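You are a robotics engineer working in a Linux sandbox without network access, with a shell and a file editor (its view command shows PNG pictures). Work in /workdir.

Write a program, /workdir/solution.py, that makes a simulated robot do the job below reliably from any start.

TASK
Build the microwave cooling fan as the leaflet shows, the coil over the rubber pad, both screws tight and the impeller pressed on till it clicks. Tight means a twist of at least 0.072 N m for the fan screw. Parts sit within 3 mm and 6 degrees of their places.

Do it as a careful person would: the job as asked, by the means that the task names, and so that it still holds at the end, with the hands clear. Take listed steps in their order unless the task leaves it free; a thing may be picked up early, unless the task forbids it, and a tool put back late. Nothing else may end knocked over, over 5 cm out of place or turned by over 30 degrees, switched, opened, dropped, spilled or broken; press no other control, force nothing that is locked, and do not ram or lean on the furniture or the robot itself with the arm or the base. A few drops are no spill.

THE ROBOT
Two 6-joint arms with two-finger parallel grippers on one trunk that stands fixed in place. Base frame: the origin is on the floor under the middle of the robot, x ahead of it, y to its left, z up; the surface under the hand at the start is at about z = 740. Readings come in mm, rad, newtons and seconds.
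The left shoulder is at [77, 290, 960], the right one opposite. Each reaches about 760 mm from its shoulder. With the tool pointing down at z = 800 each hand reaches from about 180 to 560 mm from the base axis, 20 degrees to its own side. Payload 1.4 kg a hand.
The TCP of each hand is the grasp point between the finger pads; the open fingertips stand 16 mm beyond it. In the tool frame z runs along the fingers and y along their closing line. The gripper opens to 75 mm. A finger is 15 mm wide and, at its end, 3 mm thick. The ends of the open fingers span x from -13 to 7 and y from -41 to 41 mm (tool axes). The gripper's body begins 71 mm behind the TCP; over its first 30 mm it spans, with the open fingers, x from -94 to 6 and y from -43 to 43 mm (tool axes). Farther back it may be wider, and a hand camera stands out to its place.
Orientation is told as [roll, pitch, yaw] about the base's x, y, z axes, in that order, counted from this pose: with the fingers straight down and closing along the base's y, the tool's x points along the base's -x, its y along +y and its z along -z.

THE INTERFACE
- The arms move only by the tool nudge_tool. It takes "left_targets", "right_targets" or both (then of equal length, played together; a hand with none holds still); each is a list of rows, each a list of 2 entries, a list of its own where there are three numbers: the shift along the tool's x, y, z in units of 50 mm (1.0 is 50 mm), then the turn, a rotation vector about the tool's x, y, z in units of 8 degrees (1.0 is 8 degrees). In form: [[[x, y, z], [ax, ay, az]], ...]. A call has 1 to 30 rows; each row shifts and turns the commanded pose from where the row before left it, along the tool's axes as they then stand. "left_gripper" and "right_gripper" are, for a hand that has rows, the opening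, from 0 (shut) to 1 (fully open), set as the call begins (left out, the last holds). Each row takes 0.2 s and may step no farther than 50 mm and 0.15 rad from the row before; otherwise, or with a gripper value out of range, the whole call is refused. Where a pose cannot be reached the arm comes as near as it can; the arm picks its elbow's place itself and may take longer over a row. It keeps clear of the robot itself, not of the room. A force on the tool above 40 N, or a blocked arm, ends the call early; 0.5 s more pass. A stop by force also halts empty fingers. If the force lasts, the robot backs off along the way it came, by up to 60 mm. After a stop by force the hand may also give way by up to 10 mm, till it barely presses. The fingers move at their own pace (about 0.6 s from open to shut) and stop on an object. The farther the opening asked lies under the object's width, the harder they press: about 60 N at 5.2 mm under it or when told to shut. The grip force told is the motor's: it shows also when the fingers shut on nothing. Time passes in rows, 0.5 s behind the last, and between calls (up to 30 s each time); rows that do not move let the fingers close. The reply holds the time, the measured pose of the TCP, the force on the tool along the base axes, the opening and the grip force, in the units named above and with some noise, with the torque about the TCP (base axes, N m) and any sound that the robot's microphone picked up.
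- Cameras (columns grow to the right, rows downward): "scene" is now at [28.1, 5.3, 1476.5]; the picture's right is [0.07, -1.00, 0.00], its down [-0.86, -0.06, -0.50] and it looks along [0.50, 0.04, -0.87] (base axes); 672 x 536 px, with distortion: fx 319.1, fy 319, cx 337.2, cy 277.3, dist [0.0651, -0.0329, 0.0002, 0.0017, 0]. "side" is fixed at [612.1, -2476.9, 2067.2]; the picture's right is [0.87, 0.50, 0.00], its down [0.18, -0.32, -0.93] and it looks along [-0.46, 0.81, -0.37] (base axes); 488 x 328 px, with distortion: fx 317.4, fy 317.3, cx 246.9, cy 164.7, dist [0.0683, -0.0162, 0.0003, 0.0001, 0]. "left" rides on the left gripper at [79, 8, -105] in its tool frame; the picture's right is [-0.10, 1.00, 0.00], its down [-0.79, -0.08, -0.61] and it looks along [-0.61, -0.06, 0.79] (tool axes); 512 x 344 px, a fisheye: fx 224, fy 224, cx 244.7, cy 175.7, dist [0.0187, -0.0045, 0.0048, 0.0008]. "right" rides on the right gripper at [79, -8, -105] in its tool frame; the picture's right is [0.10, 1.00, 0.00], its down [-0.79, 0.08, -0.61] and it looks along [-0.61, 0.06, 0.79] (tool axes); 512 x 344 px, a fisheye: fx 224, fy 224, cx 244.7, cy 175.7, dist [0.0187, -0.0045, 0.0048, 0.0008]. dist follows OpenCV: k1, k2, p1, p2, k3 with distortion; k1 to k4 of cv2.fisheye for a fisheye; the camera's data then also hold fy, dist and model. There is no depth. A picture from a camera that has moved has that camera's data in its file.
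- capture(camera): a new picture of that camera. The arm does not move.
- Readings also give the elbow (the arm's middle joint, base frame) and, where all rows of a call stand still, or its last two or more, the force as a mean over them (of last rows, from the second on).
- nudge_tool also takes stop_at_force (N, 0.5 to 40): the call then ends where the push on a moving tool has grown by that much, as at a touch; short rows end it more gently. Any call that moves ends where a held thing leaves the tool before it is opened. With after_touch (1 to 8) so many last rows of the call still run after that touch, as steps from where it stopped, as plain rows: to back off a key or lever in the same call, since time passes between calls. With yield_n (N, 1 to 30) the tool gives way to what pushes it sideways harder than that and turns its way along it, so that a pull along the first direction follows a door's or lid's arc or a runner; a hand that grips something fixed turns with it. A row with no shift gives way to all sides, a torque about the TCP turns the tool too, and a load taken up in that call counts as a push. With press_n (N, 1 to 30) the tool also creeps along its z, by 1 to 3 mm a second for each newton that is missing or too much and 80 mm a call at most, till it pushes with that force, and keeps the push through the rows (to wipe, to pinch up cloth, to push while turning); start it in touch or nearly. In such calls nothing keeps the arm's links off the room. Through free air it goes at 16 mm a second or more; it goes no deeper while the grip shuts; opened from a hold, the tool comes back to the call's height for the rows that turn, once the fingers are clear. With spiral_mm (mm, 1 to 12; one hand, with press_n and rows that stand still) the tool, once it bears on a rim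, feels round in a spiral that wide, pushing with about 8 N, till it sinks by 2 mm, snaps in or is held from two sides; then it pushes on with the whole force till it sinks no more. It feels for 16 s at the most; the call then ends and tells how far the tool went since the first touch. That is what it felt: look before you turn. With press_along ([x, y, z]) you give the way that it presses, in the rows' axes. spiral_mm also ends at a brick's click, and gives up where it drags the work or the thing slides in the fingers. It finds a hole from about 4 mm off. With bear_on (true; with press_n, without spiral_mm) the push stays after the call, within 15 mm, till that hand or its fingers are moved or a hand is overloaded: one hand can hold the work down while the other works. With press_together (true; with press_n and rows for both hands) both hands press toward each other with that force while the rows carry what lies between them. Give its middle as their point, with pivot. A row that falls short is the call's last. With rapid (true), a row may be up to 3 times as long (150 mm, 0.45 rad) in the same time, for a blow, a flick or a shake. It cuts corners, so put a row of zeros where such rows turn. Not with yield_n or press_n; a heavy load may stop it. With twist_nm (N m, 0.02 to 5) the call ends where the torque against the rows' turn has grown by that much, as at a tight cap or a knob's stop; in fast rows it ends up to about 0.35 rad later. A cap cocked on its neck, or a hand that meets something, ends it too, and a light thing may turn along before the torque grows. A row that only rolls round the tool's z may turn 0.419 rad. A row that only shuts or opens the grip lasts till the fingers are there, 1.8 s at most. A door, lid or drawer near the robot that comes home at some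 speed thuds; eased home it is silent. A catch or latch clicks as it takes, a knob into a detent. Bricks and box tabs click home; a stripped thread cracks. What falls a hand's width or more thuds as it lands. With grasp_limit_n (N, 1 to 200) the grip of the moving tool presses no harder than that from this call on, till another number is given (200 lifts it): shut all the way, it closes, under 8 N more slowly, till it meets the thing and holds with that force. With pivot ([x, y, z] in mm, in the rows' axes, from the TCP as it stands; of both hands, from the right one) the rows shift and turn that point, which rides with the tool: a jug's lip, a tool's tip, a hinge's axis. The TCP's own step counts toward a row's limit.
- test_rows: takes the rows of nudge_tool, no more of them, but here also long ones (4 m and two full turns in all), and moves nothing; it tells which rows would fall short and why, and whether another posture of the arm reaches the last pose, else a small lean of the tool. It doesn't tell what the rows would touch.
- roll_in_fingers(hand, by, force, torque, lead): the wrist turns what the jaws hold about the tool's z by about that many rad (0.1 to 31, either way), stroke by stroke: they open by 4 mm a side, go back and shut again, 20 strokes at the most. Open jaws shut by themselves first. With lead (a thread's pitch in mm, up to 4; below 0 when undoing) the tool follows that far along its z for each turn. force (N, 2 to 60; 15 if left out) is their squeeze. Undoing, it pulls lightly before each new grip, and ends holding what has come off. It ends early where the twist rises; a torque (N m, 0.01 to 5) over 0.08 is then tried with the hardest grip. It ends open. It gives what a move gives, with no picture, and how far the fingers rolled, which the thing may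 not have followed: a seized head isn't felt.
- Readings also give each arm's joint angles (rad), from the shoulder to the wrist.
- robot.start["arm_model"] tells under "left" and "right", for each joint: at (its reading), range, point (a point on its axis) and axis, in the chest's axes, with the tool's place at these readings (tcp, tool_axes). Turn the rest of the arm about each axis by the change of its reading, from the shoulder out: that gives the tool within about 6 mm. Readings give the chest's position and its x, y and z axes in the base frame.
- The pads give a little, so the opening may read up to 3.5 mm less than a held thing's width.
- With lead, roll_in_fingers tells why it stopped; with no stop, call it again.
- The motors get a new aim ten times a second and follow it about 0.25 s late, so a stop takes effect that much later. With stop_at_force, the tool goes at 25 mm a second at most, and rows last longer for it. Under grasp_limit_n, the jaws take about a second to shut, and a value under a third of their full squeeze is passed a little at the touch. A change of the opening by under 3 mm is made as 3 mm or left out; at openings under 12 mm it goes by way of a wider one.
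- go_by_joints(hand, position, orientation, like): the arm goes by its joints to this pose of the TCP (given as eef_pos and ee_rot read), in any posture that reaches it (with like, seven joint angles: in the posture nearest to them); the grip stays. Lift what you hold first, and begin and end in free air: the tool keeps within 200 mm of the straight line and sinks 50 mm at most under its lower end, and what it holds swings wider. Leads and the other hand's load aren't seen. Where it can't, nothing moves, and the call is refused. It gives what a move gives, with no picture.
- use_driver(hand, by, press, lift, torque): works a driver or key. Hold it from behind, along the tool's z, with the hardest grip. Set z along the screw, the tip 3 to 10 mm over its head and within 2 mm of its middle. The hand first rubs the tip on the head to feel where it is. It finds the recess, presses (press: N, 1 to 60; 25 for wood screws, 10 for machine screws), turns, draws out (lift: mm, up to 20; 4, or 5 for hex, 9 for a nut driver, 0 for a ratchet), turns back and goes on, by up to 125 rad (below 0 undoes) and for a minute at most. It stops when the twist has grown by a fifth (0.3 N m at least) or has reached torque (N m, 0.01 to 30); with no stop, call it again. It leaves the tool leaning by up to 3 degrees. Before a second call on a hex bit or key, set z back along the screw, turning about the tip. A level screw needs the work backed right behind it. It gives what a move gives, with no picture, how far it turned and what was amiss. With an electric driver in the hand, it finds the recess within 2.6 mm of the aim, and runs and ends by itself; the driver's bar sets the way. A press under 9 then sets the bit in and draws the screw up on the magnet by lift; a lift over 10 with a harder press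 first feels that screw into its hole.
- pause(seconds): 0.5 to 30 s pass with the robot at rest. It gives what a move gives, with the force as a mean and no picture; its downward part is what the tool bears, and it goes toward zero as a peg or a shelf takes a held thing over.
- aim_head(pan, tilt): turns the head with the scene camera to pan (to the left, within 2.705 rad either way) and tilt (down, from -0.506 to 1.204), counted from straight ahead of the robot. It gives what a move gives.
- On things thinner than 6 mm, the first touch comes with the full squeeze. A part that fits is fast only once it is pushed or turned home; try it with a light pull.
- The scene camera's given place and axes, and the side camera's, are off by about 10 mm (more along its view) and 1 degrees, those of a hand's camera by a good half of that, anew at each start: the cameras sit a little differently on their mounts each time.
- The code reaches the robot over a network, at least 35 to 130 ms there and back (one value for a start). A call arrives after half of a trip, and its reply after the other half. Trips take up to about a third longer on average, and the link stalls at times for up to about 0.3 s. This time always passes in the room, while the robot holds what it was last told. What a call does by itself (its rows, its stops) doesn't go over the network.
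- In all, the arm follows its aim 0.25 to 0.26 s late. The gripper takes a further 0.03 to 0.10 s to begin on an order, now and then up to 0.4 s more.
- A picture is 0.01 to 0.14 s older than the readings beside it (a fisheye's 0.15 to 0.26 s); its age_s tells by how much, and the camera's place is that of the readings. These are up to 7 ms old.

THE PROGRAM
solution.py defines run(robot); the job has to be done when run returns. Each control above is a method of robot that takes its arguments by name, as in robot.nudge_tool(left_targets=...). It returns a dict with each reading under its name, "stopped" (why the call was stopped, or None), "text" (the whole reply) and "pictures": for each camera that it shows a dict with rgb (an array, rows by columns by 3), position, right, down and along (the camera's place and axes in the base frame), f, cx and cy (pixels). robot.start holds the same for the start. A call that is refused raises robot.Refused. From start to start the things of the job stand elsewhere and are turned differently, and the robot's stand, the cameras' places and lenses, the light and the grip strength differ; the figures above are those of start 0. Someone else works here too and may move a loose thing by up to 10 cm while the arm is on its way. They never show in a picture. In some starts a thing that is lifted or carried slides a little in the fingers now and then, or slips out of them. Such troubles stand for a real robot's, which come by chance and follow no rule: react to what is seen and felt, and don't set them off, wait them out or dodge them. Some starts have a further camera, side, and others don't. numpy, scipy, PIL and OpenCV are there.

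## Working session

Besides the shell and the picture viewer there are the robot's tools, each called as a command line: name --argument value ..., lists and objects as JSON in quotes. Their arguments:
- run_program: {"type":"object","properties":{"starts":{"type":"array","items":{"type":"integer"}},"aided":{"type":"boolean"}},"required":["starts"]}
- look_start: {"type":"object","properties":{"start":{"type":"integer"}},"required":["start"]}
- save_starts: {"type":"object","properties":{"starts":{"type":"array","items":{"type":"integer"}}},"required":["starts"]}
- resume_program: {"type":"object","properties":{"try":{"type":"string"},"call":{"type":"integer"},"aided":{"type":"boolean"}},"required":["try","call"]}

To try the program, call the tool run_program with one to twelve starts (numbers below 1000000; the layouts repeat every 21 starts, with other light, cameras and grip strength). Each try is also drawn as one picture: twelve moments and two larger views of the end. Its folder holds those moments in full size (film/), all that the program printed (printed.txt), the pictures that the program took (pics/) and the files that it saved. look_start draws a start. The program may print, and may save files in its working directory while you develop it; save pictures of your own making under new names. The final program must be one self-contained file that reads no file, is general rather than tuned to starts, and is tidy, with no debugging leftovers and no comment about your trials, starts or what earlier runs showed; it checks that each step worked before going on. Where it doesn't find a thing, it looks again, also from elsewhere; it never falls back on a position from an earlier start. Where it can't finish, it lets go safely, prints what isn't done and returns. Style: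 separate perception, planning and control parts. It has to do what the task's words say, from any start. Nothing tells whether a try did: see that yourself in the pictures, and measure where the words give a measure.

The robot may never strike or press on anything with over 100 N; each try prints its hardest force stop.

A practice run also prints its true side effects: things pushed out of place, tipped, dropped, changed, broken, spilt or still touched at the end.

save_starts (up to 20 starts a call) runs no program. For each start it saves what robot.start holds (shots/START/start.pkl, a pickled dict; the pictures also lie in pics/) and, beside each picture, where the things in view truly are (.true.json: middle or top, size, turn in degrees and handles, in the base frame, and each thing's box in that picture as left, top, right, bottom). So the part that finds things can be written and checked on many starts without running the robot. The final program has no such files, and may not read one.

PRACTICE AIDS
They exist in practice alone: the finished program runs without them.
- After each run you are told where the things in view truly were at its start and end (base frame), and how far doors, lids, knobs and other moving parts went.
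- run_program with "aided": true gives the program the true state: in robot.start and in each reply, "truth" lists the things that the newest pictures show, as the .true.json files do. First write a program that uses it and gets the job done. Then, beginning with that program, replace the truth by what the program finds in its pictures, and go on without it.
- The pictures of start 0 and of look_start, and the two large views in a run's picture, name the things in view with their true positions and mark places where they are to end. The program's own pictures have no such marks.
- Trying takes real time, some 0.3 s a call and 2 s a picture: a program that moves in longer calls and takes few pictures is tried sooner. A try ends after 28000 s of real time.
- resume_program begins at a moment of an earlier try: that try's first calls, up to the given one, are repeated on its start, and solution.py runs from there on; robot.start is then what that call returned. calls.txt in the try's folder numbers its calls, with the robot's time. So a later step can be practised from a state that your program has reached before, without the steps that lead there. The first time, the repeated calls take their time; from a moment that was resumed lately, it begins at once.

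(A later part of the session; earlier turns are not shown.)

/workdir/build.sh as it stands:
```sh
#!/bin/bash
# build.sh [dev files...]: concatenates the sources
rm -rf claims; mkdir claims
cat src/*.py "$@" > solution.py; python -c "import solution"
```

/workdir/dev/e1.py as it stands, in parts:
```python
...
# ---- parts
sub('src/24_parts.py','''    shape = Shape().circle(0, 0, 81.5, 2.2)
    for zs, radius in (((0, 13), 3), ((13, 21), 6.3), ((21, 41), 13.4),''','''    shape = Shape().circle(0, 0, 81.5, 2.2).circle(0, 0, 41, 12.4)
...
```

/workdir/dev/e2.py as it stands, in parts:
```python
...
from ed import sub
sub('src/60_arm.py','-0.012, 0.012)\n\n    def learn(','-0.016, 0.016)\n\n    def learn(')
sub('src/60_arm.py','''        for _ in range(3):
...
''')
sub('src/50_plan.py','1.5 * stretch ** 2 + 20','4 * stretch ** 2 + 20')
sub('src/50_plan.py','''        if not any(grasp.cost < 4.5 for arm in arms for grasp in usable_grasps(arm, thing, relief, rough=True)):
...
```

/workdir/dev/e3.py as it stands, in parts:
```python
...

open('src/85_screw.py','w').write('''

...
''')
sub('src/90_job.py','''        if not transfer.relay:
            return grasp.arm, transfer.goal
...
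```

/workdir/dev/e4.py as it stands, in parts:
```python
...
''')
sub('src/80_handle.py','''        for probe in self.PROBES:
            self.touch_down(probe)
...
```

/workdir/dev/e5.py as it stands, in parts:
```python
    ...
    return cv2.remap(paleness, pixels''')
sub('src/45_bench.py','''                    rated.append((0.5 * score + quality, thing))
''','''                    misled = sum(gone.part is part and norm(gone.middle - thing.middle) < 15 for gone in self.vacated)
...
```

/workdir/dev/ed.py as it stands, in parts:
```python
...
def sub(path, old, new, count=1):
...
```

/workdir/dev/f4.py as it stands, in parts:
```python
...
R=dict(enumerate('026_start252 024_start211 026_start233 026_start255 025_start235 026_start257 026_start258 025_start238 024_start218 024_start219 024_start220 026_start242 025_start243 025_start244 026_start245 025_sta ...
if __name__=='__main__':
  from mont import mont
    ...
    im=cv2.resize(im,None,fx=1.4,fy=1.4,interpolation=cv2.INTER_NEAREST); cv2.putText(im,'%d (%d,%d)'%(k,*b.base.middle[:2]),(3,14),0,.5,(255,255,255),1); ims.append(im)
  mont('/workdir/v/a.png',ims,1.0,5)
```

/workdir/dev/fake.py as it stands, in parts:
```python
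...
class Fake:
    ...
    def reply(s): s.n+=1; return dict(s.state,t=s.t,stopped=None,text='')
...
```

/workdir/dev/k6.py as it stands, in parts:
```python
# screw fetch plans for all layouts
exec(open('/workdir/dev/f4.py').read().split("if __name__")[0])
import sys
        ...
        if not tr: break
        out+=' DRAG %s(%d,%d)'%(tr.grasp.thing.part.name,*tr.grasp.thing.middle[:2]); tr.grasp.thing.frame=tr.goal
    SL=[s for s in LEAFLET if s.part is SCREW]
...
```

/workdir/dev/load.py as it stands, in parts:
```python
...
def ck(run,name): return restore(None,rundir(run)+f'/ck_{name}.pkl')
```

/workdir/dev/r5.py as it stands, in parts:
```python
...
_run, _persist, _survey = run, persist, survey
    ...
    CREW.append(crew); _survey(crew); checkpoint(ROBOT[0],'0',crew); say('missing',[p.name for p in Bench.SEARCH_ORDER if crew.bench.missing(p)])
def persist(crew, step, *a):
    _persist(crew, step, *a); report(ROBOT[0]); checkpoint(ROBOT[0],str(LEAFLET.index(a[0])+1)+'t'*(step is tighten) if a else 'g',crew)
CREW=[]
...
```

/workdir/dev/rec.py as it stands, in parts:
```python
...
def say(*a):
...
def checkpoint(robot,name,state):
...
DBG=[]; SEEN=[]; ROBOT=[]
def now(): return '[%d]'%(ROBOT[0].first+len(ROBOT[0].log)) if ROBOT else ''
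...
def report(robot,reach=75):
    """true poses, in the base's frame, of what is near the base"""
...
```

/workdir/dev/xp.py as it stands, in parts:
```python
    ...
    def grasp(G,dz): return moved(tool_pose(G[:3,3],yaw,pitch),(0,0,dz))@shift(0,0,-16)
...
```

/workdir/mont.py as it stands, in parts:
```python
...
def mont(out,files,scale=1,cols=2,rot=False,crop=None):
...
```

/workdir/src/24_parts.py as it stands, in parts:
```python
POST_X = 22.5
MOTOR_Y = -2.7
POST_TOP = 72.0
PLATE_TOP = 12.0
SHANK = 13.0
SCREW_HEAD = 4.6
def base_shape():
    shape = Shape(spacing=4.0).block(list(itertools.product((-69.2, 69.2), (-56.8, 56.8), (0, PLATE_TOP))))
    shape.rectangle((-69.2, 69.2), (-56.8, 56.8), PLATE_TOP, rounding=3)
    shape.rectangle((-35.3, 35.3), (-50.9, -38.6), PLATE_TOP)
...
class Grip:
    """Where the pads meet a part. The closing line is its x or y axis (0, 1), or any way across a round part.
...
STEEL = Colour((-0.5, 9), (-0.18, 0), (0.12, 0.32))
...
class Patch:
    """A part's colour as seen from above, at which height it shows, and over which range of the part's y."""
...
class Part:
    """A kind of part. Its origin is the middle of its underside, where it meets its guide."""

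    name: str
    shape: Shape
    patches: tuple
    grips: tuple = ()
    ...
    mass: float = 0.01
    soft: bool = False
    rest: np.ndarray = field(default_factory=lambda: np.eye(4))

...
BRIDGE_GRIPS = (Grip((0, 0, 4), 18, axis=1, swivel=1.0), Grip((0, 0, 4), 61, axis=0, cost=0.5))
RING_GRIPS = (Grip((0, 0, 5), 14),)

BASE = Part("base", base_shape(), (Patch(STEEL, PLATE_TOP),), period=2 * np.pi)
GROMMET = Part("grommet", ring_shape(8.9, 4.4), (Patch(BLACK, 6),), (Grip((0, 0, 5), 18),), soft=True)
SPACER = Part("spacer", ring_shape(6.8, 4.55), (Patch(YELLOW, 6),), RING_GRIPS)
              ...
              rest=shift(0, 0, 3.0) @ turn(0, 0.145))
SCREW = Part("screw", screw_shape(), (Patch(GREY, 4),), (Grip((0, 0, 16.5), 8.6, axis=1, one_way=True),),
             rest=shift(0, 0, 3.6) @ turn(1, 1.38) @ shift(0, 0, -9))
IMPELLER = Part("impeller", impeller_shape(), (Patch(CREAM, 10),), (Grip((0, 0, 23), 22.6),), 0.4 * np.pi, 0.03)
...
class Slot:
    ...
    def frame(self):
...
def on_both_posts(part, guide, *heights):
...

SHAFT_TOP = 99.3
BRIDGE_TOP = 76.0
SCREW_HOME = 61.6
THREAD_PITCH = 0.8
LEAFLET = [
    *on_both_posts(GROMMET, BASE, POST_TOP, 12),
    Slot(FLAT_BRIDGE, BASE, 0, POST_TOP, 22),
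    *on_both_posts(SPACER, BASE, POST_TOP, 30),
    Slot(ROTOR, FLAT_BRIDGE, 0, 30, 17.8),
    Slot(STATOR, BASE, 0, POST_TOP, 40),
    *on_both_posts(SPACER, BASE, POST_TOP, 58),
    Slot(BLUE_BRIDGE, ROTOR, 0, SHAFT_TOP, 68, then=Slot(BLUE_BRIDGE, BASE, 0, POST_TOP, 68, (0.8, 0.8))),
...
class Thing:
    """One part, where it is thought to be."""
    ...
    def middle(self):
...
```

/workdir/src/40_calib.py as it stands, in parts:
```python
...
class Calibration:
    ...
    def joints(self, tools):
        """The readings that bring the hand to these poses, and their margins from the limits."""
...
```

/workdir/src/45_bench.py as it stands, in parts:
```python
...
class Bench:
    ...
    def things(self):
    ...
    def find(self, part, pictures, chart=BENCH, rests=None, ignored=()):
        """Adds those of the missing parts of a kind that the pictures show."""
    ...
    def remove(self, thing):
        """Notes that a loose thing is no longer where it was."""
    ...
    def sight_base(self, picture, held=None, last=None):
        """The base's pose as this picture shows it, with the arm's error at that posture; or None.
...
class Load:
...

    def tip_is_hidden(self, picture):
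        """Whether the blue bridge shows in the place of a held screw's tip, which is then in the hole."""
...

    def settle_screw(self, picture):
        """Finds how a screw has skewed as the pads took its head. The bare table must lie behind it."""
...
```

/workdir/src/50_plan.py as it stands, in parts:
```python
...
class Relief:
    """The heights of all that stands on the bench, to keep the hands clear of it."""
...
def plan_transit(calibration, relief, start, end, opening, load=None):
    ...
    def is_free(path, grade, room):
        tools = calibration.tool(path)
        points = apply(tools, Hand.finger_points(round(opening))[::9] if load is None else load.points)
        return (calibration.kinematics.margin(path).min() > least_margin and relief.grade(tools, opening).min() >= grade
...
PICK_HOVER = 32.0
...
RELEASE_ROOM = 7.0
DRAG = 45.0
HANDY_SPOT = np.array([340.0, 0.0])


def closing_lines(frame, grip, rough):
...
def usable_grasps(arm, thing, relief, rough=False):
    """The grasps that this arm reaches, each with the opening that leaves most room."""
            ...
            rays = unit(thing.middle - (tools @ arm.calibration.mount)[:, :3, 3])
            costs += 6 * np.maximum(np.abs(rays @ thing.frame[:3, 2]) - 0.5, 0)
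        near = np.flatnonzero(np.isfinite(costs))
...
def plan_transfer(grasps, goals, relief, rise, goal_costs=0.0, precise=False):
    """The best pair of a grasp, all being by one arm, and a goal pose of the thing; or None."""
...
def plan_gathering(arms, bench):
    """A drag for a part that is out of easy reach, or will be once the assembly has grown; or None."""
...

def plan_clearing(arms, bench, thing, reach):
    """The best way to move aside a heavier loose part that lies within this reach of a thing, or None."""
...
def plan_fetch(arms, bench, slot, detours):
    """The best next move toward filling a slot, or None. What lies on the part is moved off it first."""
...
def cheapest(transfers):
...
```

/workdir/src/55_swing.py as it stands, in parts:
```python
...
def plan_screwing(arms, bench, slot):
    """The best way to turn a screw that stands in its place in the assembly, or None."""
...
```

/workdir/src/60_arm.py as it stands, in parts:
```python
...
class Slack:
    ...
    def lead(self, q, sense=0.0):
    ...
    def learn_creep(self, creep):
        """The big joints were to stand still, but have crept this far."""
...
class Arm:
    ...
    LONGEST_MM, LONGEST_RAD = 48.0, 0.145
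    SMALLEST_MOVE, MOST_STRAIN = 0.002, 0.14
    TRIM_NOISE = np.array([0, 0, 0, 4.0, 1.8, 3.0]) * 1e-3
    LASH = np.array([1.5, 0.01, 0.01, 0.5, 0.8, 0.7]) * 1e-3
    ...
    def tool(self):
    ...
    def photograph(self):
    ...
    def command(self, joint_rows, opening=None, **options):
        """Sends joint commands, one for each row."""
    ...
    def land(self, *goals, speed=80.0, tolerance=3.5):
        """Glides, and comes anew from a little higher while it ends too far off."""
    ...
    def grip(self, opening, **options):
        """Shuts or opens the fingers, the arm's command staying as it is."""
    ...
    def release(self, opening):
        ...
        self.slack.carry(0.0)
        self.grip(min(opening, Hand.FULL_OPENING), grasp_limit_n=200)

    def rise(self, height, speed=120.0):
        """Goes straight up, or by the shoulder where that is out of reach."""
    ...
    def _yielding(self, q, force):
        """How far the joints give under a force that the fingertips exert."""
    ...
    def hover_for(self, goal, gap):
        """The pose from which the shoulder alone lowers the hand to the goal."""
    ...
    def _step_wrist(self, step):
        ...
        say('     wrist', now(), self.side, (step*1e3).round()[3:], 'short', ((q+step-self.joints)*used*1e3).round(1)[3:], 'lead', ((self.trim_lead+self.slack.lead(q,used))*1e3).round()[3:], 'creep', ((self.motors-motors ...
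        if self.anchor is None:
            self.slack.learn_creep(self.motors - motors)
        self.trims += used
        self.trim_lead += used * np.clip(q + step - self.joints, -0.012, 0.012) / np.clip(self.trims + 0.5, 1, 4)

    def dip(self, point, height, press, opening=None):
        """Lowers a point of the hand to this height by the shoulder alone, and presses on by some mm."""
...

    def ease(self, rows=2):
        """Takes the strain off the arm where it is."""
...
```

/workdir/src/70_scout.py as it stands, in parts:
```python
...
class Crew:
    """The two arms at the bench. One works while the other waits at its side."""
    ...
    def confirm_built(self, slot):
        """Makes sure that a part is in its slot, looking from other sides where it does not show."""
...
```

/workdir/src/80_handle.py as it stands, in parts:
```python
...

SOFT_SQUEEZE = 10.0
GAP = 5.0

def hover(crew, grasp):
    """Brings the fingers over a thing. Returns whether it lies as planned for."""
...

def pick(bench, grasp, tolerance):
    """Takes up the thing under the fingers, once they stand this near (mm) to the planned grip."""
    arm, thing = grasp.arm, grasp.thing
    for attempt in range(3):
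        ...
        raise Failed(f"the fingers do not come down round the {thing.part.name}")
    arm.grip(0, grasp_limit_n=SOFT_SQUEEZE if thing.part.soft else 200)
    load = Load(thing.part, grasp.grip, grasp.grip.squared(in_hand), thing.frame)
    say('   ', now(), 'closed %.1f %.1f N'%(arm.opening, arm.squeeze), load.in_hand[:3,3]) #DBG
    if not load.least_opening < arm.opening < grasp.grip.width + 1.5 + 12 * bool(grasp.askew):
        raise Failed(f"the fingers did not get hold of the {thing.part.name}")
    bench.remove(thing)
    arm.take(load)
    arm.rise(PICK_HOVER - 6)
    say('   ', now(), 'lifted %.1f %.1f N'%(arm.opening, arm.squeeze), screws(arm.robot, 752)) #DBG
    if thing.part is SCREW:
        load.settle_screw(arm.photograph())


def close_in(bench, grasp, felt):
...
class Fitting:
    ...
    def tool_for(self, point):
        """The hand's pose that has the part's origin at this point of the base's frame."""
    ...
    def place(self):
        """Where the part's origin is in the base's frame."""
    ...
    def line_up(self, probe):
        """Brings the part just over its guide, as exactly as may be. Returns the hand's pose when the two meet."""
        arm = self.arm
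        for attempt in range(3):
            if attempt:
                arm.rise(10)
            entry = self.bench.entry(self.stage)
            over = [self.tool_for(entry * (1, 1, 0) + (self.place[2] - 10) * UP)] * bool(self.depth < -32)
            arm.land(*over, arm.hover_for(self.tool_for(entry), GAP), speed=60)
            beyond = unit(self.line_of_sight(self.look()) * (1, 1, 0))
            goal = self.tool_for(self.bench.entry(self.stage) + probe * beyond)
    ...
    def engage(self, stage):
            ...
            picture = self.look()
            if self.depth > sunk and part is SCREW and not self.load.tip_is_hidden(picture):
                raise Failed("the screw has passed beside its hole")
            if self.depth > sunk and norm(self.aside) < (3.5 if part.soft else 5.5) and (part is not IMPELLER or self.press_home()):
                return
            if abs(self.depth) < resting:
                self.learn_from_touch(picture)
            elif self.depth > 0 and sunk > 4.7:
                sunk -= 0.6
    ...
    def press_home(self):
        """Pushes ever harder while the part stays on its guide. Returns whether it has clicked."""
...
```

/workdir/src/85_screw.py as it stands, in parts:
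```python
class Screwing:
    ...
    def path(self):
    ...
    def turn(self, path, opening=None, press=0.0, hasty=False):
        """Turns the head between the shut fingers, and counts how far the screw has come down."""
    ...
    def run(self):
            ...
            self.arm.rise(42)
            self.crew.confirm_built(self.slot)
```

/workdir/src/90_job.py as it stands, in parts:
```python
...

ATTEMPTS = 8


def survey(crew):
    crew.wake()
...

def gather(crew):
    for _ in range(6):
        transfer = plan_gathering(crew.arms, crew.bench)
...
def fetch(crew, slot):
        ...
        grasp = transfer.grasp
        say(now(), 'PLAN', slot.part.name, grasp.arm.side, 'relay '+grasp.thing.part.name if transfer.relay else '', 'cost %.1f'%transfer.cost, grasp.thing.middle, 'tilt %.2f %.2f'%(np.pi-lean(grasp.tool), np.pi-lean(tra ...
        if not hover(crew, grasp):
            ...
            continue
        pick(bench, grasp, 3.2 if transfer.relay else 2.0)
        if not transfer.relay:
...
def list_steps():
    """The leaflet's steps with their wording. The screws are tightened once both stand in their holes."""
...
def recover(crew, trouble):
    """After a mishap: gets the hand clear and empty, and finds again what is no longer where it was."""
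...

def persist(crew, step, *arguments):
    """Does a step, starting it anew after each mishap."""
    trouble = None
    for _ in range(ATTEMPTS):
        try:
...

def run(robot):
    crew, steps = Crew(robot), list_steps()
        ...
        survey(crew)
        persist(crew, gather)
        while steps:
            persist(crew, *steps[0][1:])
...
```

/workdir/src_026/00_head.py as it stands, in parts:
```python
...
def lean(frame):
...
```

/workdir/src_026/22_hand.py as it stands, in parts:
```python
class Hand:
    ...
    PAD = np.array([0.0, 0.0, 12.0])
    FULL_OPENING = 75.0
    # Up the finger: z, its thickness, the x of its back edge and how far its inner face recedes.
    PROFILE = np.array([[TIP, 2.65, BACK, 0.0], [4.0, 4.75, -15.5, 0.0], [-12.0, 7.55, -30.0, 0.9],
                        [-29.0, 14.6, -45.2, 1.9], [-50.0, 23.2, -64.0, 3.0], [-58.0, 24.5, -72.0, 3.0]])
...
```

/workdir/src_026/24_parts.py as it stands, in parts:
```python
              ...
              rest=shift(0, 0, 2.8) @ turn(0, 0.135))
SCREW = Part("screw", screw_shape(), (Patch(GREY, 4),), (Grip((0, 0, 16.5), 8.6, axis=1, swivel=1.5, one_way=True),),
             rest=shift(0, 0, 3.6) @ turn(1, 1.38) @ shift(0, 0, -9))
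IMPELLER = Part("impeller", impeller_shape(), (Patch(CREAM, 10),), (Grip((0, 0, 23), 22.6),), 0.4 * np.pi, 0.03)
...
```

```bash
cd /workdir && cp -r src src_027 && cat dev/ed.py && grep -n "def lattice" -A8 src/*.py && grep -n "soft\|SOFT" src/*.py && python - <<'E'
import sys; sys.path.insert(0,'dev')
from ed import sub
# --- parts
sub('src/24_parts.py','''    """A kind of part. Its origin is the middle of its underside, where it meets its guide."""
''','''    """A kind of part. Its origin is the middle of its underside, where it meets its guide.

    The fingers shut on it with each of the squeezes (N) in turn.
    """
''')
sub('src/24_parts.py','    soft: bool = False\n','    squeezes: tuple = (Hand.FULL_SQUEEZE,)\n')
sub('src/24_parts.py','soft=True)','squeezes=(10,))')
sub('src/22_hand.py','    FULL_OPENING = 75.0\n','    FULL_OPENING = 75.0\n    FULL_SQUEEZE = 200.0\n')
sub('src/24_parts.py','''BASE = Part("base", base_shape(), (Patch(STEEL, PLATE_TOP),), period=2 * np.pi)''','''POST_GRIPS = tuple(Grip((x, MOTOR_Y, 63), 7.9) for x in (-POST_X, POST_X))

BASE = Part("base", base_shape(), (Patch(STEEL, PLATE_TOP),), POST_GRIPS, 2 * np.pi)''')
sub('src/24_parts.py','''RING_GRIPS = (Grip((0, 0, 5), 14),)

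POST''','''RING_GRIPS = (Grip((0, 0, 5), 14),)
POST''')
sub('src/24_parts.py','axis=1, one_way=True),),\n             rest=','axis=1, swivel=1.5, one_way=True),),\n             squeezes=(5, Hand.FULL_SQUEEZE), rest=')
# --- planning
sub('src/50_plan.py','''        tools = calibration.tool(path)
        points = apply(tools, Hand.finger_points(round(opening))[::9]''','''        tools = moved(calibration.tool(path), -0.8 * (room - 2) * UP)
        points = apply(tools, Hand.finger_points(round(opening))[::9]''')
sub('src/50_plan.py','''def plan_clearing(''','''def plan_haul(arms, bench):
    """A grasp on a post that draws the base nearer, if the hands would have to stretch for its screws; or None."""
    base, pulls = bench.base, lattice(6, HAUL, HAUL, 0)
    posts = apply(base.frame, [grip.point for grip in POST_GRIPS]) + pulls[:, None]
    distances = np.array([norm((posts - arm.kinematics.root)[..., :2]) for arm in arms])
    free = depth_inside(Relief(bench.loose, bench.clutter).heights == 0)
    plate = apply(base.frame, BASE.shape.skin[BASE.shape.skin[:, 2] < 1])
    rooms = np.array([free[BENCH.cells(plate + share * pulls[:, None])].min(-1) for share in np.linspace(0, 1, 9)])
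    costs = (np.maximum(distances.min(0).max(-1) - SCREWING_REACH, 0) + 0.1 * norm(pulls)
             + 1.5 * np.maximum(np.minimum(rooms[0], 28) - rooms[-1], 0))
    costs[(rooms.min(0) < np.minimum(rooms[0], 10)) | (norm(pulls) > HAUL)] = np.inf
    best, stay = costs.argmin(), norm(pulls).argmin()
    if costs[best] > costs[stay] - 10:
        return None
    relief, goals = bench.relief(base), moved(base.frame, pulls[best])[None]
    return cheapest(plan_transfer([grasp for grasp in usable_grasps(arm, base, relief) if grasp.grip is POST_GRIPS[nearer]],
                                  goals, relief, PICK_HOVER) for arm, nearer in zip(arms, distances[:, stay].argmin(-1)))


def plan_clearing(''')
sub('src/50_plan.py','DRAG = 45.0\n','DRAG = 45.0\nHAUL = 96.0\nSCREWING_REACH = 495.0\n')
sub('src/50_plan.py','''            costs += 6 * np.maximum(np.abs(rays @ thing.frame[:3, 2]) - 0.5, 0)''','''            costs += 6 * np.maximum(np.abs(rays @ thing.frame[:3, 2]) - 0.5, 0) + 4 * bool(askew)''')
# --- arm
sub('src/60_arm.py','''        if self.anchor is None:
            self.slack.learn_creep(self.motors - motors)
        self.trims += used
        self.trim_lead += used * np.clip(q + step - self.joints, -0.012, 0.012) / np.clip(self.trims + 0.5, 1, 4)
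''','''        if self.anchor is None:
            self.slack.learn_creep(self.motors - motors)
            self.trims += used
            lesson = used * np.clip(q + step - self.joints, -0.012, 0.012) / np.clip(self.trims + 0.5, 1, 4)
            self.trim_lead = np.clip(self.trim_lead + lesson, -0.008, 0.014)
''')
sub('src/60_arm.py','grasp_limit_n=200','grasp_limit_n=Hand.FULL_SQUEEZE')
sub('src/60_arm.py','''    def ease(self''','''    def tow(self, pull):
        """Draws what is gripped over the table, taking part of its weight, with as much force as makes it slide."""
        start, force = self.tool, 2.0
        for _ in range(25):
            before = self.tool
            left = (pull + (start - before)[:3, 3]) * (1, 1, 0)
            if left @ unit(pull) < 4:
                return
            here, ahead = self.calibration.joints(np.array([moved(start, pull - left + lead * unit(left)) for lead in (0, 8)]))[0]
            end = (ahead + self.slack.lead(ahead, np.clip((ahead - here) / 0.004, -1, 1))
                   + self._yielding(ahead, force * (unit(left) + UP)))
            self.command(np.linspace(self.kinematics.solve(self.aim), end, 4)[1:])
            say('    tow', now(), 'force %.1f'%force, (self.tool-start)[:3,3], (rotation_vector(self.tool[:3,:3]@start[:3,:3].T)*1e3).round(), 'strain', ((end-self.joints)*1e3).round(), self.reply[self.side+'_ft_force'], [(t['centre'],t['yaw'],t['tilt']) for t in self.robot.truth or [] if t['name']=='fan base']) #DBG
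            force = np.clip(force + 0.12 * (7 - norm((self.tool - before)[:3, 3])), 0, self.HARDEST_TOW)

    def ease(self''')
sub('src/60_arm.py','    SMALLEST_MOVE, MOST_STRAIN = 0.002, 0.14\n','    SMALLEST_MOVE, MOST_STRAIN, HARDEST_TOW = 0.002, 0.14, 8.0\n')
# --- handling
sub('src/80_handle.py','SOFT_SQUEEZE = 10.0\n','')
sub('src/80_handle.py','''def pick(bench, grasp, tolerance):
    """Takes up the thing under the fingers, once they stand this near (mm) to the planned grip."""
''','''def haul(bench, grasp, goal):
    """Draws the base over the table by the post under the fingers."""
    arm, base = grasp.arm, bench.base
    take_hold(bench, grasp, 3.2)
    start = arm.tool
    bench.vacated.append(Thing(BASE, base.frame))
    try:
        arm.tow((goal - base.frame)[:3, 3] * (1, 1, 0))
    finally:
        arm.release(grasp.opening)
        base.frame = moved(base.frame, (arm.tool - start)[:3, 3] * (1, 1, 0))
    arm.rise(PICK_HOVER)
    if bench.sight_base(arm.photograph()) is None:
        raise Gone(base)


def take_hold(bench, grasp, tolerance):
    """Shuts the fingers on the thing under them, once they stand this near (mm) to the planned grip. Returns the load."""
''')
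sub('src/80_handle.py','''    arm.grip(0, grasp_limit_n=SOFT_SQUEEZE if thing.part.soft else 200)
''','''    for squeeze in thing.part.squeezes:
        arm.grip(0, grasp_limit_n=squeeze)
''')
sub('src/80_handle.py','''        raise Failed(f"the fingers did not get hold of the {thing.part.name}")
    bench.remove(thing)
''','''        raise Failed(f"the fingers did not get hold of the {thing.part.name}")
    return load


def pick(bench, grasp, tolerance):
    """Takes up the thing under the fingers."""
    arm, thing, load = grasp.arm, grasp.thing, take_hold(bench, grasp, tolerance)
    bench.remove(thing)
''')
sub('src/80_handle.py','''            if self.depth > sunk and part is SCREW and not self.load.tip_is_hidden(picture):
                raise Failed("the screw has passed beside its hole")
            if self.depth > sunk and norm(self.aside) < (3.5 if part.soft else 5.5) and (part is not IMPELLER or self.press_home()):
                return
''','''            centred = norm(self.aside) < (3.5 if part in (GROMMET, SCREW) else 5.5)
            if self.depth > sunk and centred and (part is not IMPELLER or self.press_home()):
                return
''')
sub('src/80_handle.py','''        arm = self.arm
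        for attempt in range(3):
            if attempt:
                arm.rise(10)
            entry = self.bench.entry(self.stage)
            over = [self.tool_for(entry * (1, 1, 0) + (self.place[2] - 10) * UP)] * bool(self.depth < -32)
            arm.land(*over, arm.hover_for(self.tool_for(entry), GAP), speed=60)
''','''        arm, is_free = self.arm, self.stage is self.slot
        for attempt in range(3 if is_free else 1):
            if attempt:
                arm.rise(10)
            entry = self.bench.entry(self.stage)
            over = [self.tool_for(entry * (1, 1, 0) + (self.place[2] - 10) * UP)] * bool(self.depth < -32)
            move = arm.land if is_free else partial(arm.glide, free=False)
            move(*over, arm.hover_for(self.tool_for(entry), GAP), speed=60)
''')
s=open('src/45_bench.py').read(); a=s.index('    def tip_is_hidden'); b=s.index('    def settle_screw'); open('src/45_bench.py','w').write(s[:a]+s[b:])
sub('src/85_screw.py','''            self.crew.confirm_built(self.slot)''','''            if self.turn_left > 20.0:
                self.crew.confirm_built(self.slot)''')
sub('src/90_job.py','''def gather(crew):
    for _ in range(6):''','''def draw_near(crew):
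    """Brings the base within easy reach."""
    for _ in range(3):
        transfer = plan_haul(crew.arms, crew.bench)
        if transfer is None:
            return
        say(now(), 'PLAN haul', transfer.grasp.arm.side, 'cost %.1f'%transfer.cost, (transfer.goal-crew.bench.base.frame)[:2,3], 'tilt %.2f'%(np.pi-lean(transfer.grasp.tool))) #DBG
        if hover(crew, transfer.grasp):
            haul(crew.bench, transfer.grasp, transfer.goal)


def gather(crew):
    """Brings the small parts within easy reach."""
    for _ in range(6):''')
sub('src/90_job.py','''        persist(crew, gather)
''','''        for preparation in (draw_near, gather):
            with contextlib.suppress(Failed):
                persist(crew, preparation)
''')
sub('src/90_job.py','pick(bench, grasp, 3.2 if transfer.relay else 2.0)','pick(bench, grasp, 3.2 if transfer.relay and grasp.thing.part is not SCREW else 2.0)')
sub('src/90_job.py',"'grip', grasp.grip and grasp.grip.width)","'grip', grasp.grip and grasp.grip.width, 'askew %.2f'%grasp.askew)")
E
head -30 src/00_head.py; grep -n "def moved" -A5 src/00_head.py
```

```text
import re
def sub(path, old, new, count=1):
    s=open(path).read()
    assert s.count(old)>=1, (path, old[:60])
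    assert count!=1 or s.count(old)==1, ('many', path, old[:60])
    open(path,'w').write(s.replace(old,new))
src/00_head.py:148:def lattice(spacing, *extents):
src/00_head.py-149-    """All points of a grid that reaches this far either way along each axis."""
src/00_head.py-150-    axes = [np.arange(-(e // spacing), e // spacing + 1) * spacing for e in extents]
src/00_head.py-151-    return np.stack(np.meshgrid(*axes, indexing="ij"), -1).reshape(-1, len(extents)).astype(float)
src/00_head.py-152-
src/00_head.py-153-
src/00_head.py-154-TOOL_DOWN = pose(np.diag([-1.0, 1.0, -1.0]))
src/00_head.py-155-
src/00_head.py-156-
src/24_parts.py:128:    soft: bool = False
src/24_parts.py:141:GROMMET = Part("grommet", ring_shape(8.9, 4.4), (Patch(BLACK, 6),), (Grip((0, 0, 5), 18),), soft=True)
src/30_picture.py:107:        soft = cv2.GaussianBlur(self.smooth, (0, 0), blur)
src/30_picture.py:108:        return np.stack(np.gradient(soft, axis=(1, 0)), -1)
src/80_handle.py:7:SOFT_SQUEEZE = 10.0
src/80_handle.py:46:    arm.grip(0, grasp_limit_n=SOFT_SQUEEZE if thing.part.soft else 200)
src/80_handle.py:194:            if self.depth > sunk and norm(self.aside) < (3.5 if part.soft else 5.5) and (part is not IMPELLER or self.press_home()):
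"""Builds the microwave cooling fan from the parts scattered on the bench.

Lengths are in mm and angles in rad. A pose is a 4x4 matrix.
"""
import contextlib
import copy
import itertools
from dataclasses import astuple, dataclass, field, replace
from functools import cached_property, lru_cache

import cv2
import numpy as np
from scipy.optimize import least_squares
from scipy.spatial import ConvexHull
from scipy.spatial.transform import Rotation

cv2.setNumThreads(1)

TABLE_Z = 740.0
SIDES = ("left", "right")
UP = np.array([0.0, 0.0, 1.0])
HEADINGS = np.arange(24) * np.pi / 12


class Failed(Exception):
    """A step did not work; the message says what was seen or felt."""


class Slipped(Failed):
    """What the fingers held has left them."""
62:def moved(frame, step):
63-    """The frame shifted by a step given in the axes of its parent."""
64-    return pose(position=step) @ frame
65-
66-
67-def inverse(frame):
```

```bash
cd /workdir && python - <<'E'
import sys; sys.path.insert(0,'dev')
from ed import sub
sub('src/00_head.py','cached_property, lru_cache','cached_property, lru_cache, partial')
sub('src/80_handle.py','elif self.depth > 0 and sunk > 4.7:','elif 0 < self.depth < sunk and sunk > 4.7:')
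E
./build.sh dev/rec.py; cat > dev/k8.py <<'E'
# whole plan for layouts, with haul
exec(open('/workdir/dev/f4.py').read().split("if __name__")[0])
import sys
for k in map(int,sys.argv[1:]):
    c=ck(R[k],'0'); b=c.bench; arms=c.arms; b.built={}
    for a in arms: a.mishaps=[]; a.anchor=None
    b.loose=[t for t in b.loose if t.part is not SCREW]; b.find(SCREW,c.pictures)
    out='L%d'%k
    far=lambda:max(min(norm((a.kinematics.root-p)[:2]) for a in arms) for p in apply(b.base.frame,[g.point for g in POST_GRIPS]))
    out+=' r%.0f'%far()
    for _ in range(3):
        t0=time.process_time(); tr=plan_haul(arms,b)
        if not tr: break
        g=tr.grasp; out+=' HAUL %s %s c%.1f t%.1f b%.2f'%(g.arm.side[0],(tr.goal-b.base.frame)[:2,3],tr.cost,np.pi-lean(g.tool),g.bend)
        b.base.frame=tr.goal; out+=' r%.0f'%far()
    for _ in range(6):
        tr=plan_gathering(arms,b)
        if not tr: break
        out+=' DRAG %s(%d,%d)'%(tr.grasp.thing.part.name,*tr.grasp.thing.middle[:2]); tr.grasp.thing.frame=tr.goal
    for slot in LEAFLET:
        for n in range(4):
            tr=plan_fetch(arms,b,slot,n)
            if not tr: out+=' | NONE '+slot.part.name; break
            g=tr.grasp
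            if tr.cost>3.6 or g.askew and slot.part is SCREW or g.grip is None: out+=' | %s %s%s(%d,%d) c%.1f/%.1f t%.1f a%.2f b%.2f'%(g.thing.part.name,g.arm.side[0],'D' if g.grip is None else 'R' if tr.relay else '',*g.thing.middle[:2],tr.cost,g.cost,np.pi-lean(g.tool),g.askew,g.bend)
            b.remove(g.thing)
            if not tr.relay: break
            b.loose.append(Thing(g.thing.part,tr.goal))
        b.built[slot]=Thing(slot.part,slot.frame)
        if slot is LEAFLET[-3]: out+=' || SW '+' '.join('%.1f'%plan_screwing(arms,b,s).cost for s in LEAFLET[-4:-2])
    print(out,flush=True)
E
time (python dev/k8.py 0 1 2 3 4 5 6 7 8 9 10 > v/o1.txt & python dev/k8.py 11 12 13 14 15 16 17 18 19 20 > v/o2.txt; wait); cat v/o1.txt v/o2.txt
```

```text
Traceback (most recent call last):
  File "/workdir/dev/k8.py", line 12, in <module>
    t0=time.process_time(); tr=plan_haul(arms,b)
                               ~~~~~~~~~^^^^^^^^
  File "<string>", line 1850, in plan_haul
ValueError: zero-size array to reduction operation minimum which has no identity
Traceback (most recent call last):
  File "/workdir/dev/k8.py", line 12, in <module>
    t0=time.process_time(); tr=plan_haul(arms,b)
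                               ~~~~~~~~~^^^^^^^^
  File "<string>", line 1850, in plan_haul
ValueError: zero-size array to reduction operation minimum which has no identity

real	0m3.888s
user	0m7.195s
sys	0m0.315s
```

```bash
cd /workdir && sed -i 's/plate = apply(base.frame, BASE.shape.skin\[BASE.shape.skin\[:, 2\] < 1\])/plate = apply(base.frame, BASE.shape.skin[::2])/' src/50_plan.py && ./build.sh dev/rec.py; python -c "
import solution as s; print(len(s.BASE.shape.skin), s.BASE.shape.skin.min(0))"; time (python dev/k8.py 0 1 2 3 4 5 6 7 8 9 10 > v/o1.txt & python dev/k8.py 11 12 13 14 15 16 17 18 19 20 > v/o2.txt; wait); cat v/o1.txt v/o2.txt
```

```text
13266 [-68.75 -56.25  12.  ]
L0 r535 DRAG grommet(711,143) DRAG grommet(667,154) DRAG screw(674,-49) | screw rR(633,-66) c7.1/9.1 t0.7 a0.50 b0.49 || SW 1.9 2.1
L1 r492 || SW 1.2 1.2
L2 r492 DRAG screw(633,-169) | screw rR(589,-179) c5.2/5.7 t0.4 a1.00 b0.75 || SW 1.3 1.2
L3 r491 DRAG screw(598,-86) DRAG screw(556,-103) || SW 1.3 1.2
L4 r463 || SW 1.2 1.4
L5 r423 || SW 1.2 1.2
L6 r560 HAUL l [-30.  66.] c0.5 t0.3 b0.83 r502 DRAG collar(694,47) DRAG collar(652,64) DRAG spacer(701,325) | screw lR(399,35) c3.8/2.3 t0.2 a0.00 b1.36 || SW 1.3 1.2
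L7 r468 || SW 1.2 1.2
L8 r511 HAUL l [-6. 24.] c0.4 t0.0 b0.91 r495 DRAG spacer(701,165) DRAG screw(638,99) | blue bridge rR(656,-18) c4.0/4.2 t0.8 a0.00 b0.55 | screw lR(596,113) c5.0/5.9 t0.5 a0.25 b0.52 || SW 1.2 1.2
L9 r488 DRAG screw(637,-35) DRAG screw(596,-53) | screw rR(555,-72) c5.3/6.0 t0.4 a0.00 b0.73 || SW 1.2 1.2
L10 r505 DRAG grommet(733,175) || SW 1.2 1.3
L11 r355 || SW 1.2 1.2
L12 r561 HAUL l [-18.  36.] c0.7 t0.4 b0.85 r528 DRAG grommet(633,78) || SW 1.8 1.9
L13 r451 | screw rR(650,-192) c4.1/3.4 t0.6 a0.00 b0.74 || SW 1.2 1.5
L14 r550 HAUL r [-42. -54.] c0.5 t0.3 b0.92 r494 | screw rR(674,-322) c4.7/3.5 t0.6 a0.00 b0.74 || SW 1.3 1.2
L15 r373 || SW 1.2 1.2
L16 r557 HAUL l [-36.  54.] c0.5 t0.3 b0.85 r498 | screw lR(508,127) c3.9/1.1 t0.3 a0.00 b1.13 || SW 1.2 1.5
L17 r469 DRAG screw(590,156) | screw lR(547,168) c4.0/2.5 t0.2 a0.00 b0.83 || SW 1.3 1.2
L18 r588 HAUL l [ 6. 90.] c0.7 t0.4 b0.76 r556 || SW 3.5 1.9
L19 r499 DRAG screw(608,-106) DRAG screw(565,-121) || SW 1.2 1.2
L20 r547 HAUL r [-12. -54.] c0.5 t0.3 b0.84 r509 | screw rR(512,-153) c3.9/2.0 t0.0 a0.00 b0.60 || SW 1.3 1.2
real	3m37.653s
user	6m29.847s
sys	0m10.461s
```

```bash
cd /workdir && python - <<'E'
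import sys; sys.path.insert(0,'dev')
from ed import sub
sub('src/24_parts.py','PLATE_TOP = 12.0\n','PLATE_X, PLATE_Y, PLATE_TOP = 69.2, 56.8, 12.0\n')
sub('src/24_parts.py','itertools.product((-69.2, 69.2), (-56.8, 56.8), (0, PLATE_TOP))','itertools.product((-PLATE_X, PLATE_X), (-PLATE_Y, PLATE_Y), (0, PLATE_TOP))')
sub('src/24_parts.py','shape.rectangle((-69.2, 69.2), (-56.8, 56.8), PLATE_TOP','shape.rectangle((-PLATE_X, PLATE_X), (-PLATE_Y, PLATE_Y), PLATE_TOP')
sub('src/24_parts.py','MOTOR_Y, 63), 7.9)','MOTOR_Y, 65), 7.9)')
sub('src/50_plan.py','plate = apply(base.frame, BASE.shape.skin[::2])','plate = apply(base.frame, lattice(0.125, 1, 1, 0) * (PLATE_X, PLATE_Y, 0))')
sub('src/50_plan.py','relief, goals = bench.relief(base), moved(base.frame, pulls[best])[None]','relief, goals = Relief(bench.loose, bench.clutter), moved(base.frame, pulls[best])[None]')
sub('dev/k8.py','''    for slot in LEAFLET:
        for n''','''    for slot in LEAFLET:
        if 0<LEAFLET.index(slot)<=5:
            tr=plan_haul(arms,b)
            if tr:
                g=tr.grasp; out+=' HAUL@%d %s %s c%.1f t%.1f b%.2f'%(LEAFLET.index(slot),g.arm.side[0],(tr.goal-b.base.frame)[:2,3],tr.cost,np.pi-lean(g.tool),g.bend)
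                b.base.frame=tr.goal; out+=' r%.0f'%far()
        for n''')
E
./build.sh dev/rec.py; (python dev/k8.py 0 18 > v/o1.txt & python dev/k8.py 12 20 > v/o2.txt; wait); cat v/o1.txt v/o2.txt
cat > dev/k9.py <<'E'
exec(open('/workdir/dev/f4.py').read().split("if __name__")[0])
from mont import mont
ims=[]
for k in (0,12,18):
    c=ck(R[k],'0'); b=c.bench; b.built={}
    H=Relief(b.things,b.clutter).heights; Hc=b.clutter
    im=np.zeros(H.shape+(3,),np.uint8); im[b.bare]=(70,70,70); im[H>0]=(0,200,0); im[(Hc>0)]=(0,100,255)
    i,j=BENCH.cells(b.base.middle); im=im[max(i-130,0):i+90,j-115:j+115][::-1,::-1].copy()
    im=cv2.resize(im,None,fx=2,fy=2,interpolation=cv2.INTER_NEAREST)
    for t in b.loose:
        a,e=BENCH.cells(t.middle); cv2.putText(im,t.part.name[:4],(int(2*(j+115-e))+8,int(2*(i+90-a))),0,.45,(255,255,255),1)
    ims.append(im)
mont('/workdir/v/a.png',ims,1.0,3)
E
rm -f v/a.png; python dev/k9.py
```

```text
L0 r535 DRAG grommet(711,143) DRAG grommet(667,154) DRAG screw(674,-49) HAUL@4 r [-42.  -6.] c0.5 t0.3 b0.83 r495 | screw rR(633,-66) c6.6/7.9 t0.7 a0.25 b0.73 || SW 1.2 1.2
L18 r588 HAUL l [ 6. 90.] c0.7 t0.4 b0.76 r556 || SW 3.5 1.9
L12 r561 HAUL l [-18.  36.] c0.7 t0.4 b0.85 r528 DRAG grommet(633,78) HAUL@1 l [-18.  18.] c0.5 t0.3 b0.90 r503 || SW 1.2 1.2
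L20 r547 HAUL r [-12. -54.] c0.5 t0.3 b0.84 r509 | screw rR(512,-153) c3.9/2.0 t0.0 a0.00 b0.60 || SW 1.3 1.2
```

View /workdir/v/a.png

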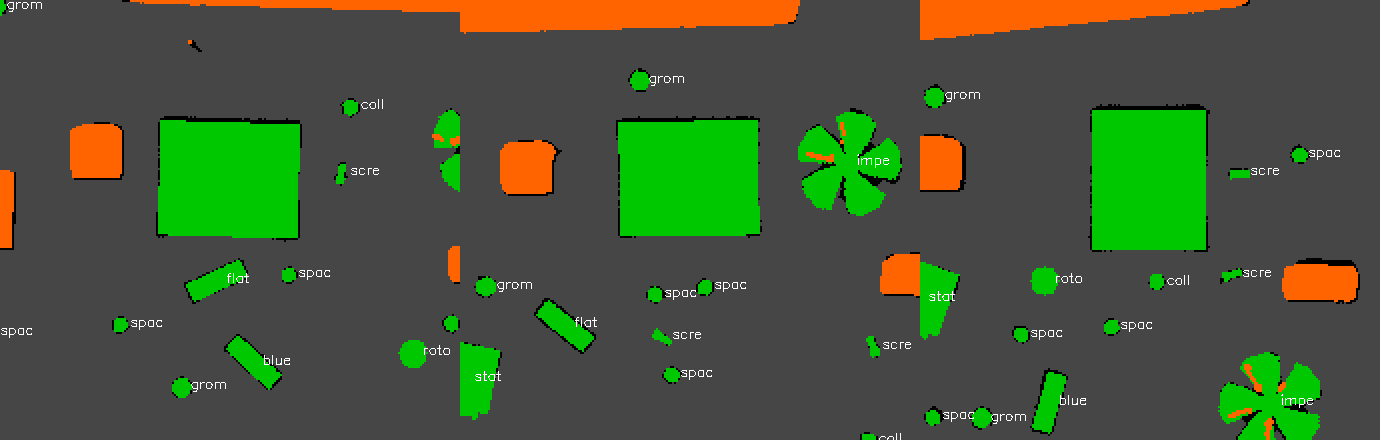

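```bash
cd /workdir && python - <<'E'
import sys; sys.path.insert(0,'dev')
from ed import sub
s=open('src/50_plan.py').read(); a=s.index('def plan_haul'); b=s.index('def plan_clearing')
s=s[:a]+'''def plan_haul(arms, bench):
    """A grasp on a bare post that draws the base nearer, if the hands would have to stretch for its screws; or None."""
    base, pulls, around = bench.base, lattice(6, HAUL, HAUL, 0), Relief(bench.loose, bench.clutter)
    posts = apply(base.frame, [grip.point for grip in POST_GRIPS]) + pulls[:, None]
    distances = np.array([norm((posts - arm.kinematics.root)[..., :2]) for arm in arms])
    free = depth_inside(around.heights == 0)
    plate = apply(base.frame, lattice(0.125, 1, 1, 0) * (PLATE_X, PLATE_Y, 0))
    rooms = np.array([free[BENCH.cells(plate + share * pulls[:, None])].min(-1) for share in np.linspace(0, 1, 9)])
    costs = (np.maximum(distances.min(0).max(-1) - SCREWING_REACH, 0) + 0.1 * norm(pulls)
             + 1.5 * np.maximum(np.minimum(rooms[0], 28) - rooms[-1], 0))
    costs[(rooms.min(0) < np.minimum(rooms[0], 10)) | (norm(pulls) > HAUL)] = np.inf
    best, stay = costs.argmin(), norm(pulls).argmin()
    if costs[best] > costs[stay] - 15:
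        return None
    relief, goals = Relief(bench.things[1:], bench.clutter), moved(base.frame, pulls[best])[None]
    return cheapest(plan_transfer([grasp for grasp in usable_grasps(arm, base, relief) if grasp.grip is POST_GRIPS[nearer]],
                                  goals, around, PICK_HOVER) for arm, nearer in zip(arms, distances[:, stay].argmin(-1)))


'''+s[b:]
open('src/50_plan.py','w').write(s)
sub('src/60_arm.py','0.002, 0.14, 8.0','0.002, 0.14, 9.0')
s=open('src/90_job.py').read(); a=s.index('def draw_near'); b=s.index('def gather')
s=s[:a]+'''def draw_near(crew):
    """Brings the base nearer, as far as that is of use and the way is free."""
    transfer = plan_haul(crew.arms, crew.bench)
    if transfer: say(now(), 'PLAN haul', transfer.grasp.arm.side, 'cost %.1f'%transfer.cost, (transfer.goal-crew.bench.base.frame)[:2,3], 'tilt %.2f'%(np.pi-lean(transfer.grasp.tool))) #DBG
    if transfer and hover(crew, transfer.grasp):
        haul(crew.bench, transfer.grasp, transfer.goal)


'''+s[b:]
a=s.index('def run(robot)')
s=s[:a]+'''def prepare(crew, step):
    """Does a step that merely makes the work easier."""
    try:
        persist(crew, step, attempts=3)
    except Failed as trouble:
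        recover(crew, trouble)


def run(robot):
    crew, steps = Crew(robot), list_steps()
    try:
        survey(crew)
        prepare(crew, draw_near)
        prepare(crew, gather)
        while steps:
            persist(crew, *steps[0][1:])
            steps.pop(0)
            if all(slot.seat < STATOR_TOP for slot in crew.bench.built):
                prepare(crew, draw_near)
        print("The fan is built.")
    except Failed as failure:
        print(f"Given up, as {failure}. Not done: {'; '.join(wording for wording, *_ in steps)}.")
    stand_down(crew)
'''
open('src/90_job.py','w').write(s)
sub('src/90_job.py','def persist(crew, step, *arguments):','def persist(crew, step, *arguments, attempts=8):')
sub('src/90_job.py','range(ATTEMPTS)','range(attempts)')
sub('src/90_job.py','ATTEMPTS = 8\n\n\n','')
sub('src/24_parts.py','SHAFT_TOP = 99.3\n','SHAFT_TOP = 99.3\nSTATOR_TOP = 58.0\n')
sub('src/24_parts.py','*on_both_posts(SPACER, BASE, POST_TOP, 58)','*on_both_posts(SPACER, BASE, POST_TOP, STATOR_TOP)')
sub('dev/k8.py','<=5:','<=7:')
sub('dev/r5.py','''def persist(crew, step, *a):
    _persist(crew, step, *a); report(ROBOT[0]); checkpoint(ROBOT[0],str(LEAFLET.index(a[0])+1)+'t'*(step is tighten) if a else 'g',crew)''','''def persist(crew, step, *a, **k):
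    _persist(crew, step, *a, **k)
    if step is not draw_near: report(ROBOT[0]); checkpoint(ROBOT[0],str(LEAFLET.index(a[0])+1)+'t'*(step is tighten) if a else 'g',crew)''')
E
sed -n 1,12p src/90_job.py; ./build.sh dev/rec.py; (python dev/k8.py 0 18 > v/o1.txt & python dev/k8.py 12 8 > v/o2.txt; wait); cat v/o1.txt v/o2.txt; cat dev/fake.py | head -50
```

```text
# ======================================================================
# The job
# ======================================================================

def survey(crew):
    crew.wake()
    crew.glance()
    crew.tour()


L0 r535 DRAG grommet(711,143) DRAG grommet(667,154) DRAG screw(674,-49) HAUL@4 r [-42.  -6.] c0.5 t0.3 b0.83 r495 | screw rR(633,-66) c6.6/7.9 t0.7 a0.25 b0.73 || SW 1.2 1.2
L18 r588 HAUL l [ 6. 90.] c0.7 t0.4 b0.76 r556 HAUL@6 l [-66.   0.] c0.5 t0.3 b0.82 r495 || SW 1.2 1.3
L12 r561 HAUL l [-18.  36.] c0.7 t0.4 b0.85 r528 DRAG grommet(633,78) HAUL@1 l [-18.  18.] c0.5 t0.3 b0.90 r503 || SW 1.2 1.2
L8 r511 DRAG spacer(701,165) DRAG screw(638,99) | blue bridge rR(656,-18) c4.1/4.2 t0.8 a0.00 b0.55 | screw lR(596,113) c5.1/5.9 t0.5 a0.25 b0.52 || SW 1.2 1.2
"""smoke test: kinematic robot without physics; perception runs on stale pictures and its results are overridden"""
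exec(open('/workdir/dev/load.py').read())
import copy
START=pickle.load(open('/workdir/shots/1/start.pkl','rb'))
class Fake:
    class Refused(Exception): pass
    def __init__(s): s.start=START; s.state={k:v for k,v in START.items() if k!='pictures'}; s.aim={}; s.q={}; s.arms={}; s.t=0; s.width=0; s.n=0; s.truth=[]
    def put(s,h,aim):
        a=s.arms[h]; k=a.kinematics; c=k.solve(aim); m=k.margin(c)
        if m<-.0: print('  fake: margin',m,c)
        q=s.q.get(h,a.motors); f=a.slack.friction(q); mid=c-a.slack.lead(q); q=np.clip(q,mid-f,mid+f); low=Hand.lowest(a.calibration.tool(q-Arm.WIND_UP*np.clip(c-q+.02*SHOULDER,-.08,.08)),20)-TABLE_Z; q=q-SHOULDER*min(low,0)/k.jacobian(q)[2,1]; s.q[h]=q; s.aim[h]=aim; T=k.forward(q)
        J=np.zeros(7); J[k.REAL_JOINTS]=k.sign*(q-k.mirror_at)
        s.state.update({h+'_eef_pos':T[:3,3].tolist(),h+'_ee_rot':Rotation.from_matrix((T@TOOL_DOWN)[:3,:3]).as_euler('xyz').tolist(),h+'_joint angles':J.tolist()})
    def reply(s): s.n+=1; return dict(s.state,t=s.t,stopped=None,text='')
    def nudge_tool(s,**k):
        for h in SIDES:
            rows=k.get(h+'_targets',[]); assert len(rows)<=30
            for d,r in rows:
                assert norm(np.array(d))<=1+2*k.get('rapid',0) and norm(np.array(r))*np.radians(8)<=.15+.3*k.get('rapid',0)
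                s.put(h,s.aim.get(h,s.arms[h].aim)@from_twist(np.r_[np.array(d)*50,np.array(r)*np.radians(8)])); s.t+=.2
            if h+'_gripper' in k: s.state[h+'_gripper_width']=max(75*k[h+'_gripper'],s.width)
        s.t+=.6; return s.reply()
    def go_by_joints(s,hand,position,orientation): s.put(hand,pose(Rotation.from_euler('xyz',orientation).as_matrix(),position)@TOOL_DOWN); return s.reply()
    def capture(s,camera): s.n+=1; s.t+=.2; return dict(pictures=START['pictures'],text='',stopped=None)
def stub(cls,name,result):
    real=getattr(cls,name)
    def f(self,*a,**k): r=result(self,*a,**k); real(self,*a,**k); return r() if callable(r) else r
    setattr(cls,name,f)
def keep(o,attr):
    v=getattr(o,attr).copy()
    def back(): setattr(o,attr,v); return v
    return back
def fake_crew(layout):
    Fitting.PRESS=5.5
    robot=Fake(); crew=Crew(robot); arms,b,T=ck(f'016_start{layout}','bench'); A,P,_=ck(f'016_start{layout}','survey')
    for a in crew.arms: robot.arms[a.side]=a; a.calibration.values=arms[a.side].calibration.values; a.calibration.table_tint=arms[a.side].calibration.table_tint; robot.aim[a.side]=a.aim
    for p in P: p.arm=robot.arms[p.arm.side]; p._values=None
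    crew.bench=b; crew.pictures=P; b.built={}
    def rs(s,thing,p,reach): return thing.frame
    global pick; real=pick
    def pick(bench,g,t): robot.width=g.grip.width-1.5; return real(bench,g,t)
    stub(Bench,'resight',rs); stub(Bench,'sight_base',lambda s,*a,**k:keep(s.base,'frame')); stub(Load,'settle_screw',lambda s,p:keep(s,'in_hand')); stub(Load,'resight',lambda s,p:keep(s,'in_hand')); stub(Bench,'sight_built',lambda s,p,b,t,*a:(lambda k:lambda:(k(),1)[1])(keep(t,'frame')))
    stub(Load,'tip_is_hidden',lambda s,p:True)
    for a in crew.arms: a.resynchronise(); a.follow(joint_line(a.joints,crew.posture(a,*crew.WAITING)))
    return robot,crew
if __name__=='__main__':
    _os.makedirs('/tmp/fake',exist_ok=True); _os.chdir('/tmp/fake'); say=print if len(sys.argv)>3 else lambda *a:None
    robot,crew=fake_crew(int(sys.argv[1])); robot.truth=[dict(name='fan screw',centre=(0,0,812),yaw=0,tilt=0)]
    Screwing.twist=property(lambda s:.2*(s.turn_left<0)); Fitting.depth=property(lambda s:s.stage.entry-s.place[2]+2); Fitting.press_home=(lambda f:lambda s:f(s) or s.depth>2)(Fitting.press_home)
    persist(crew,gather)
```

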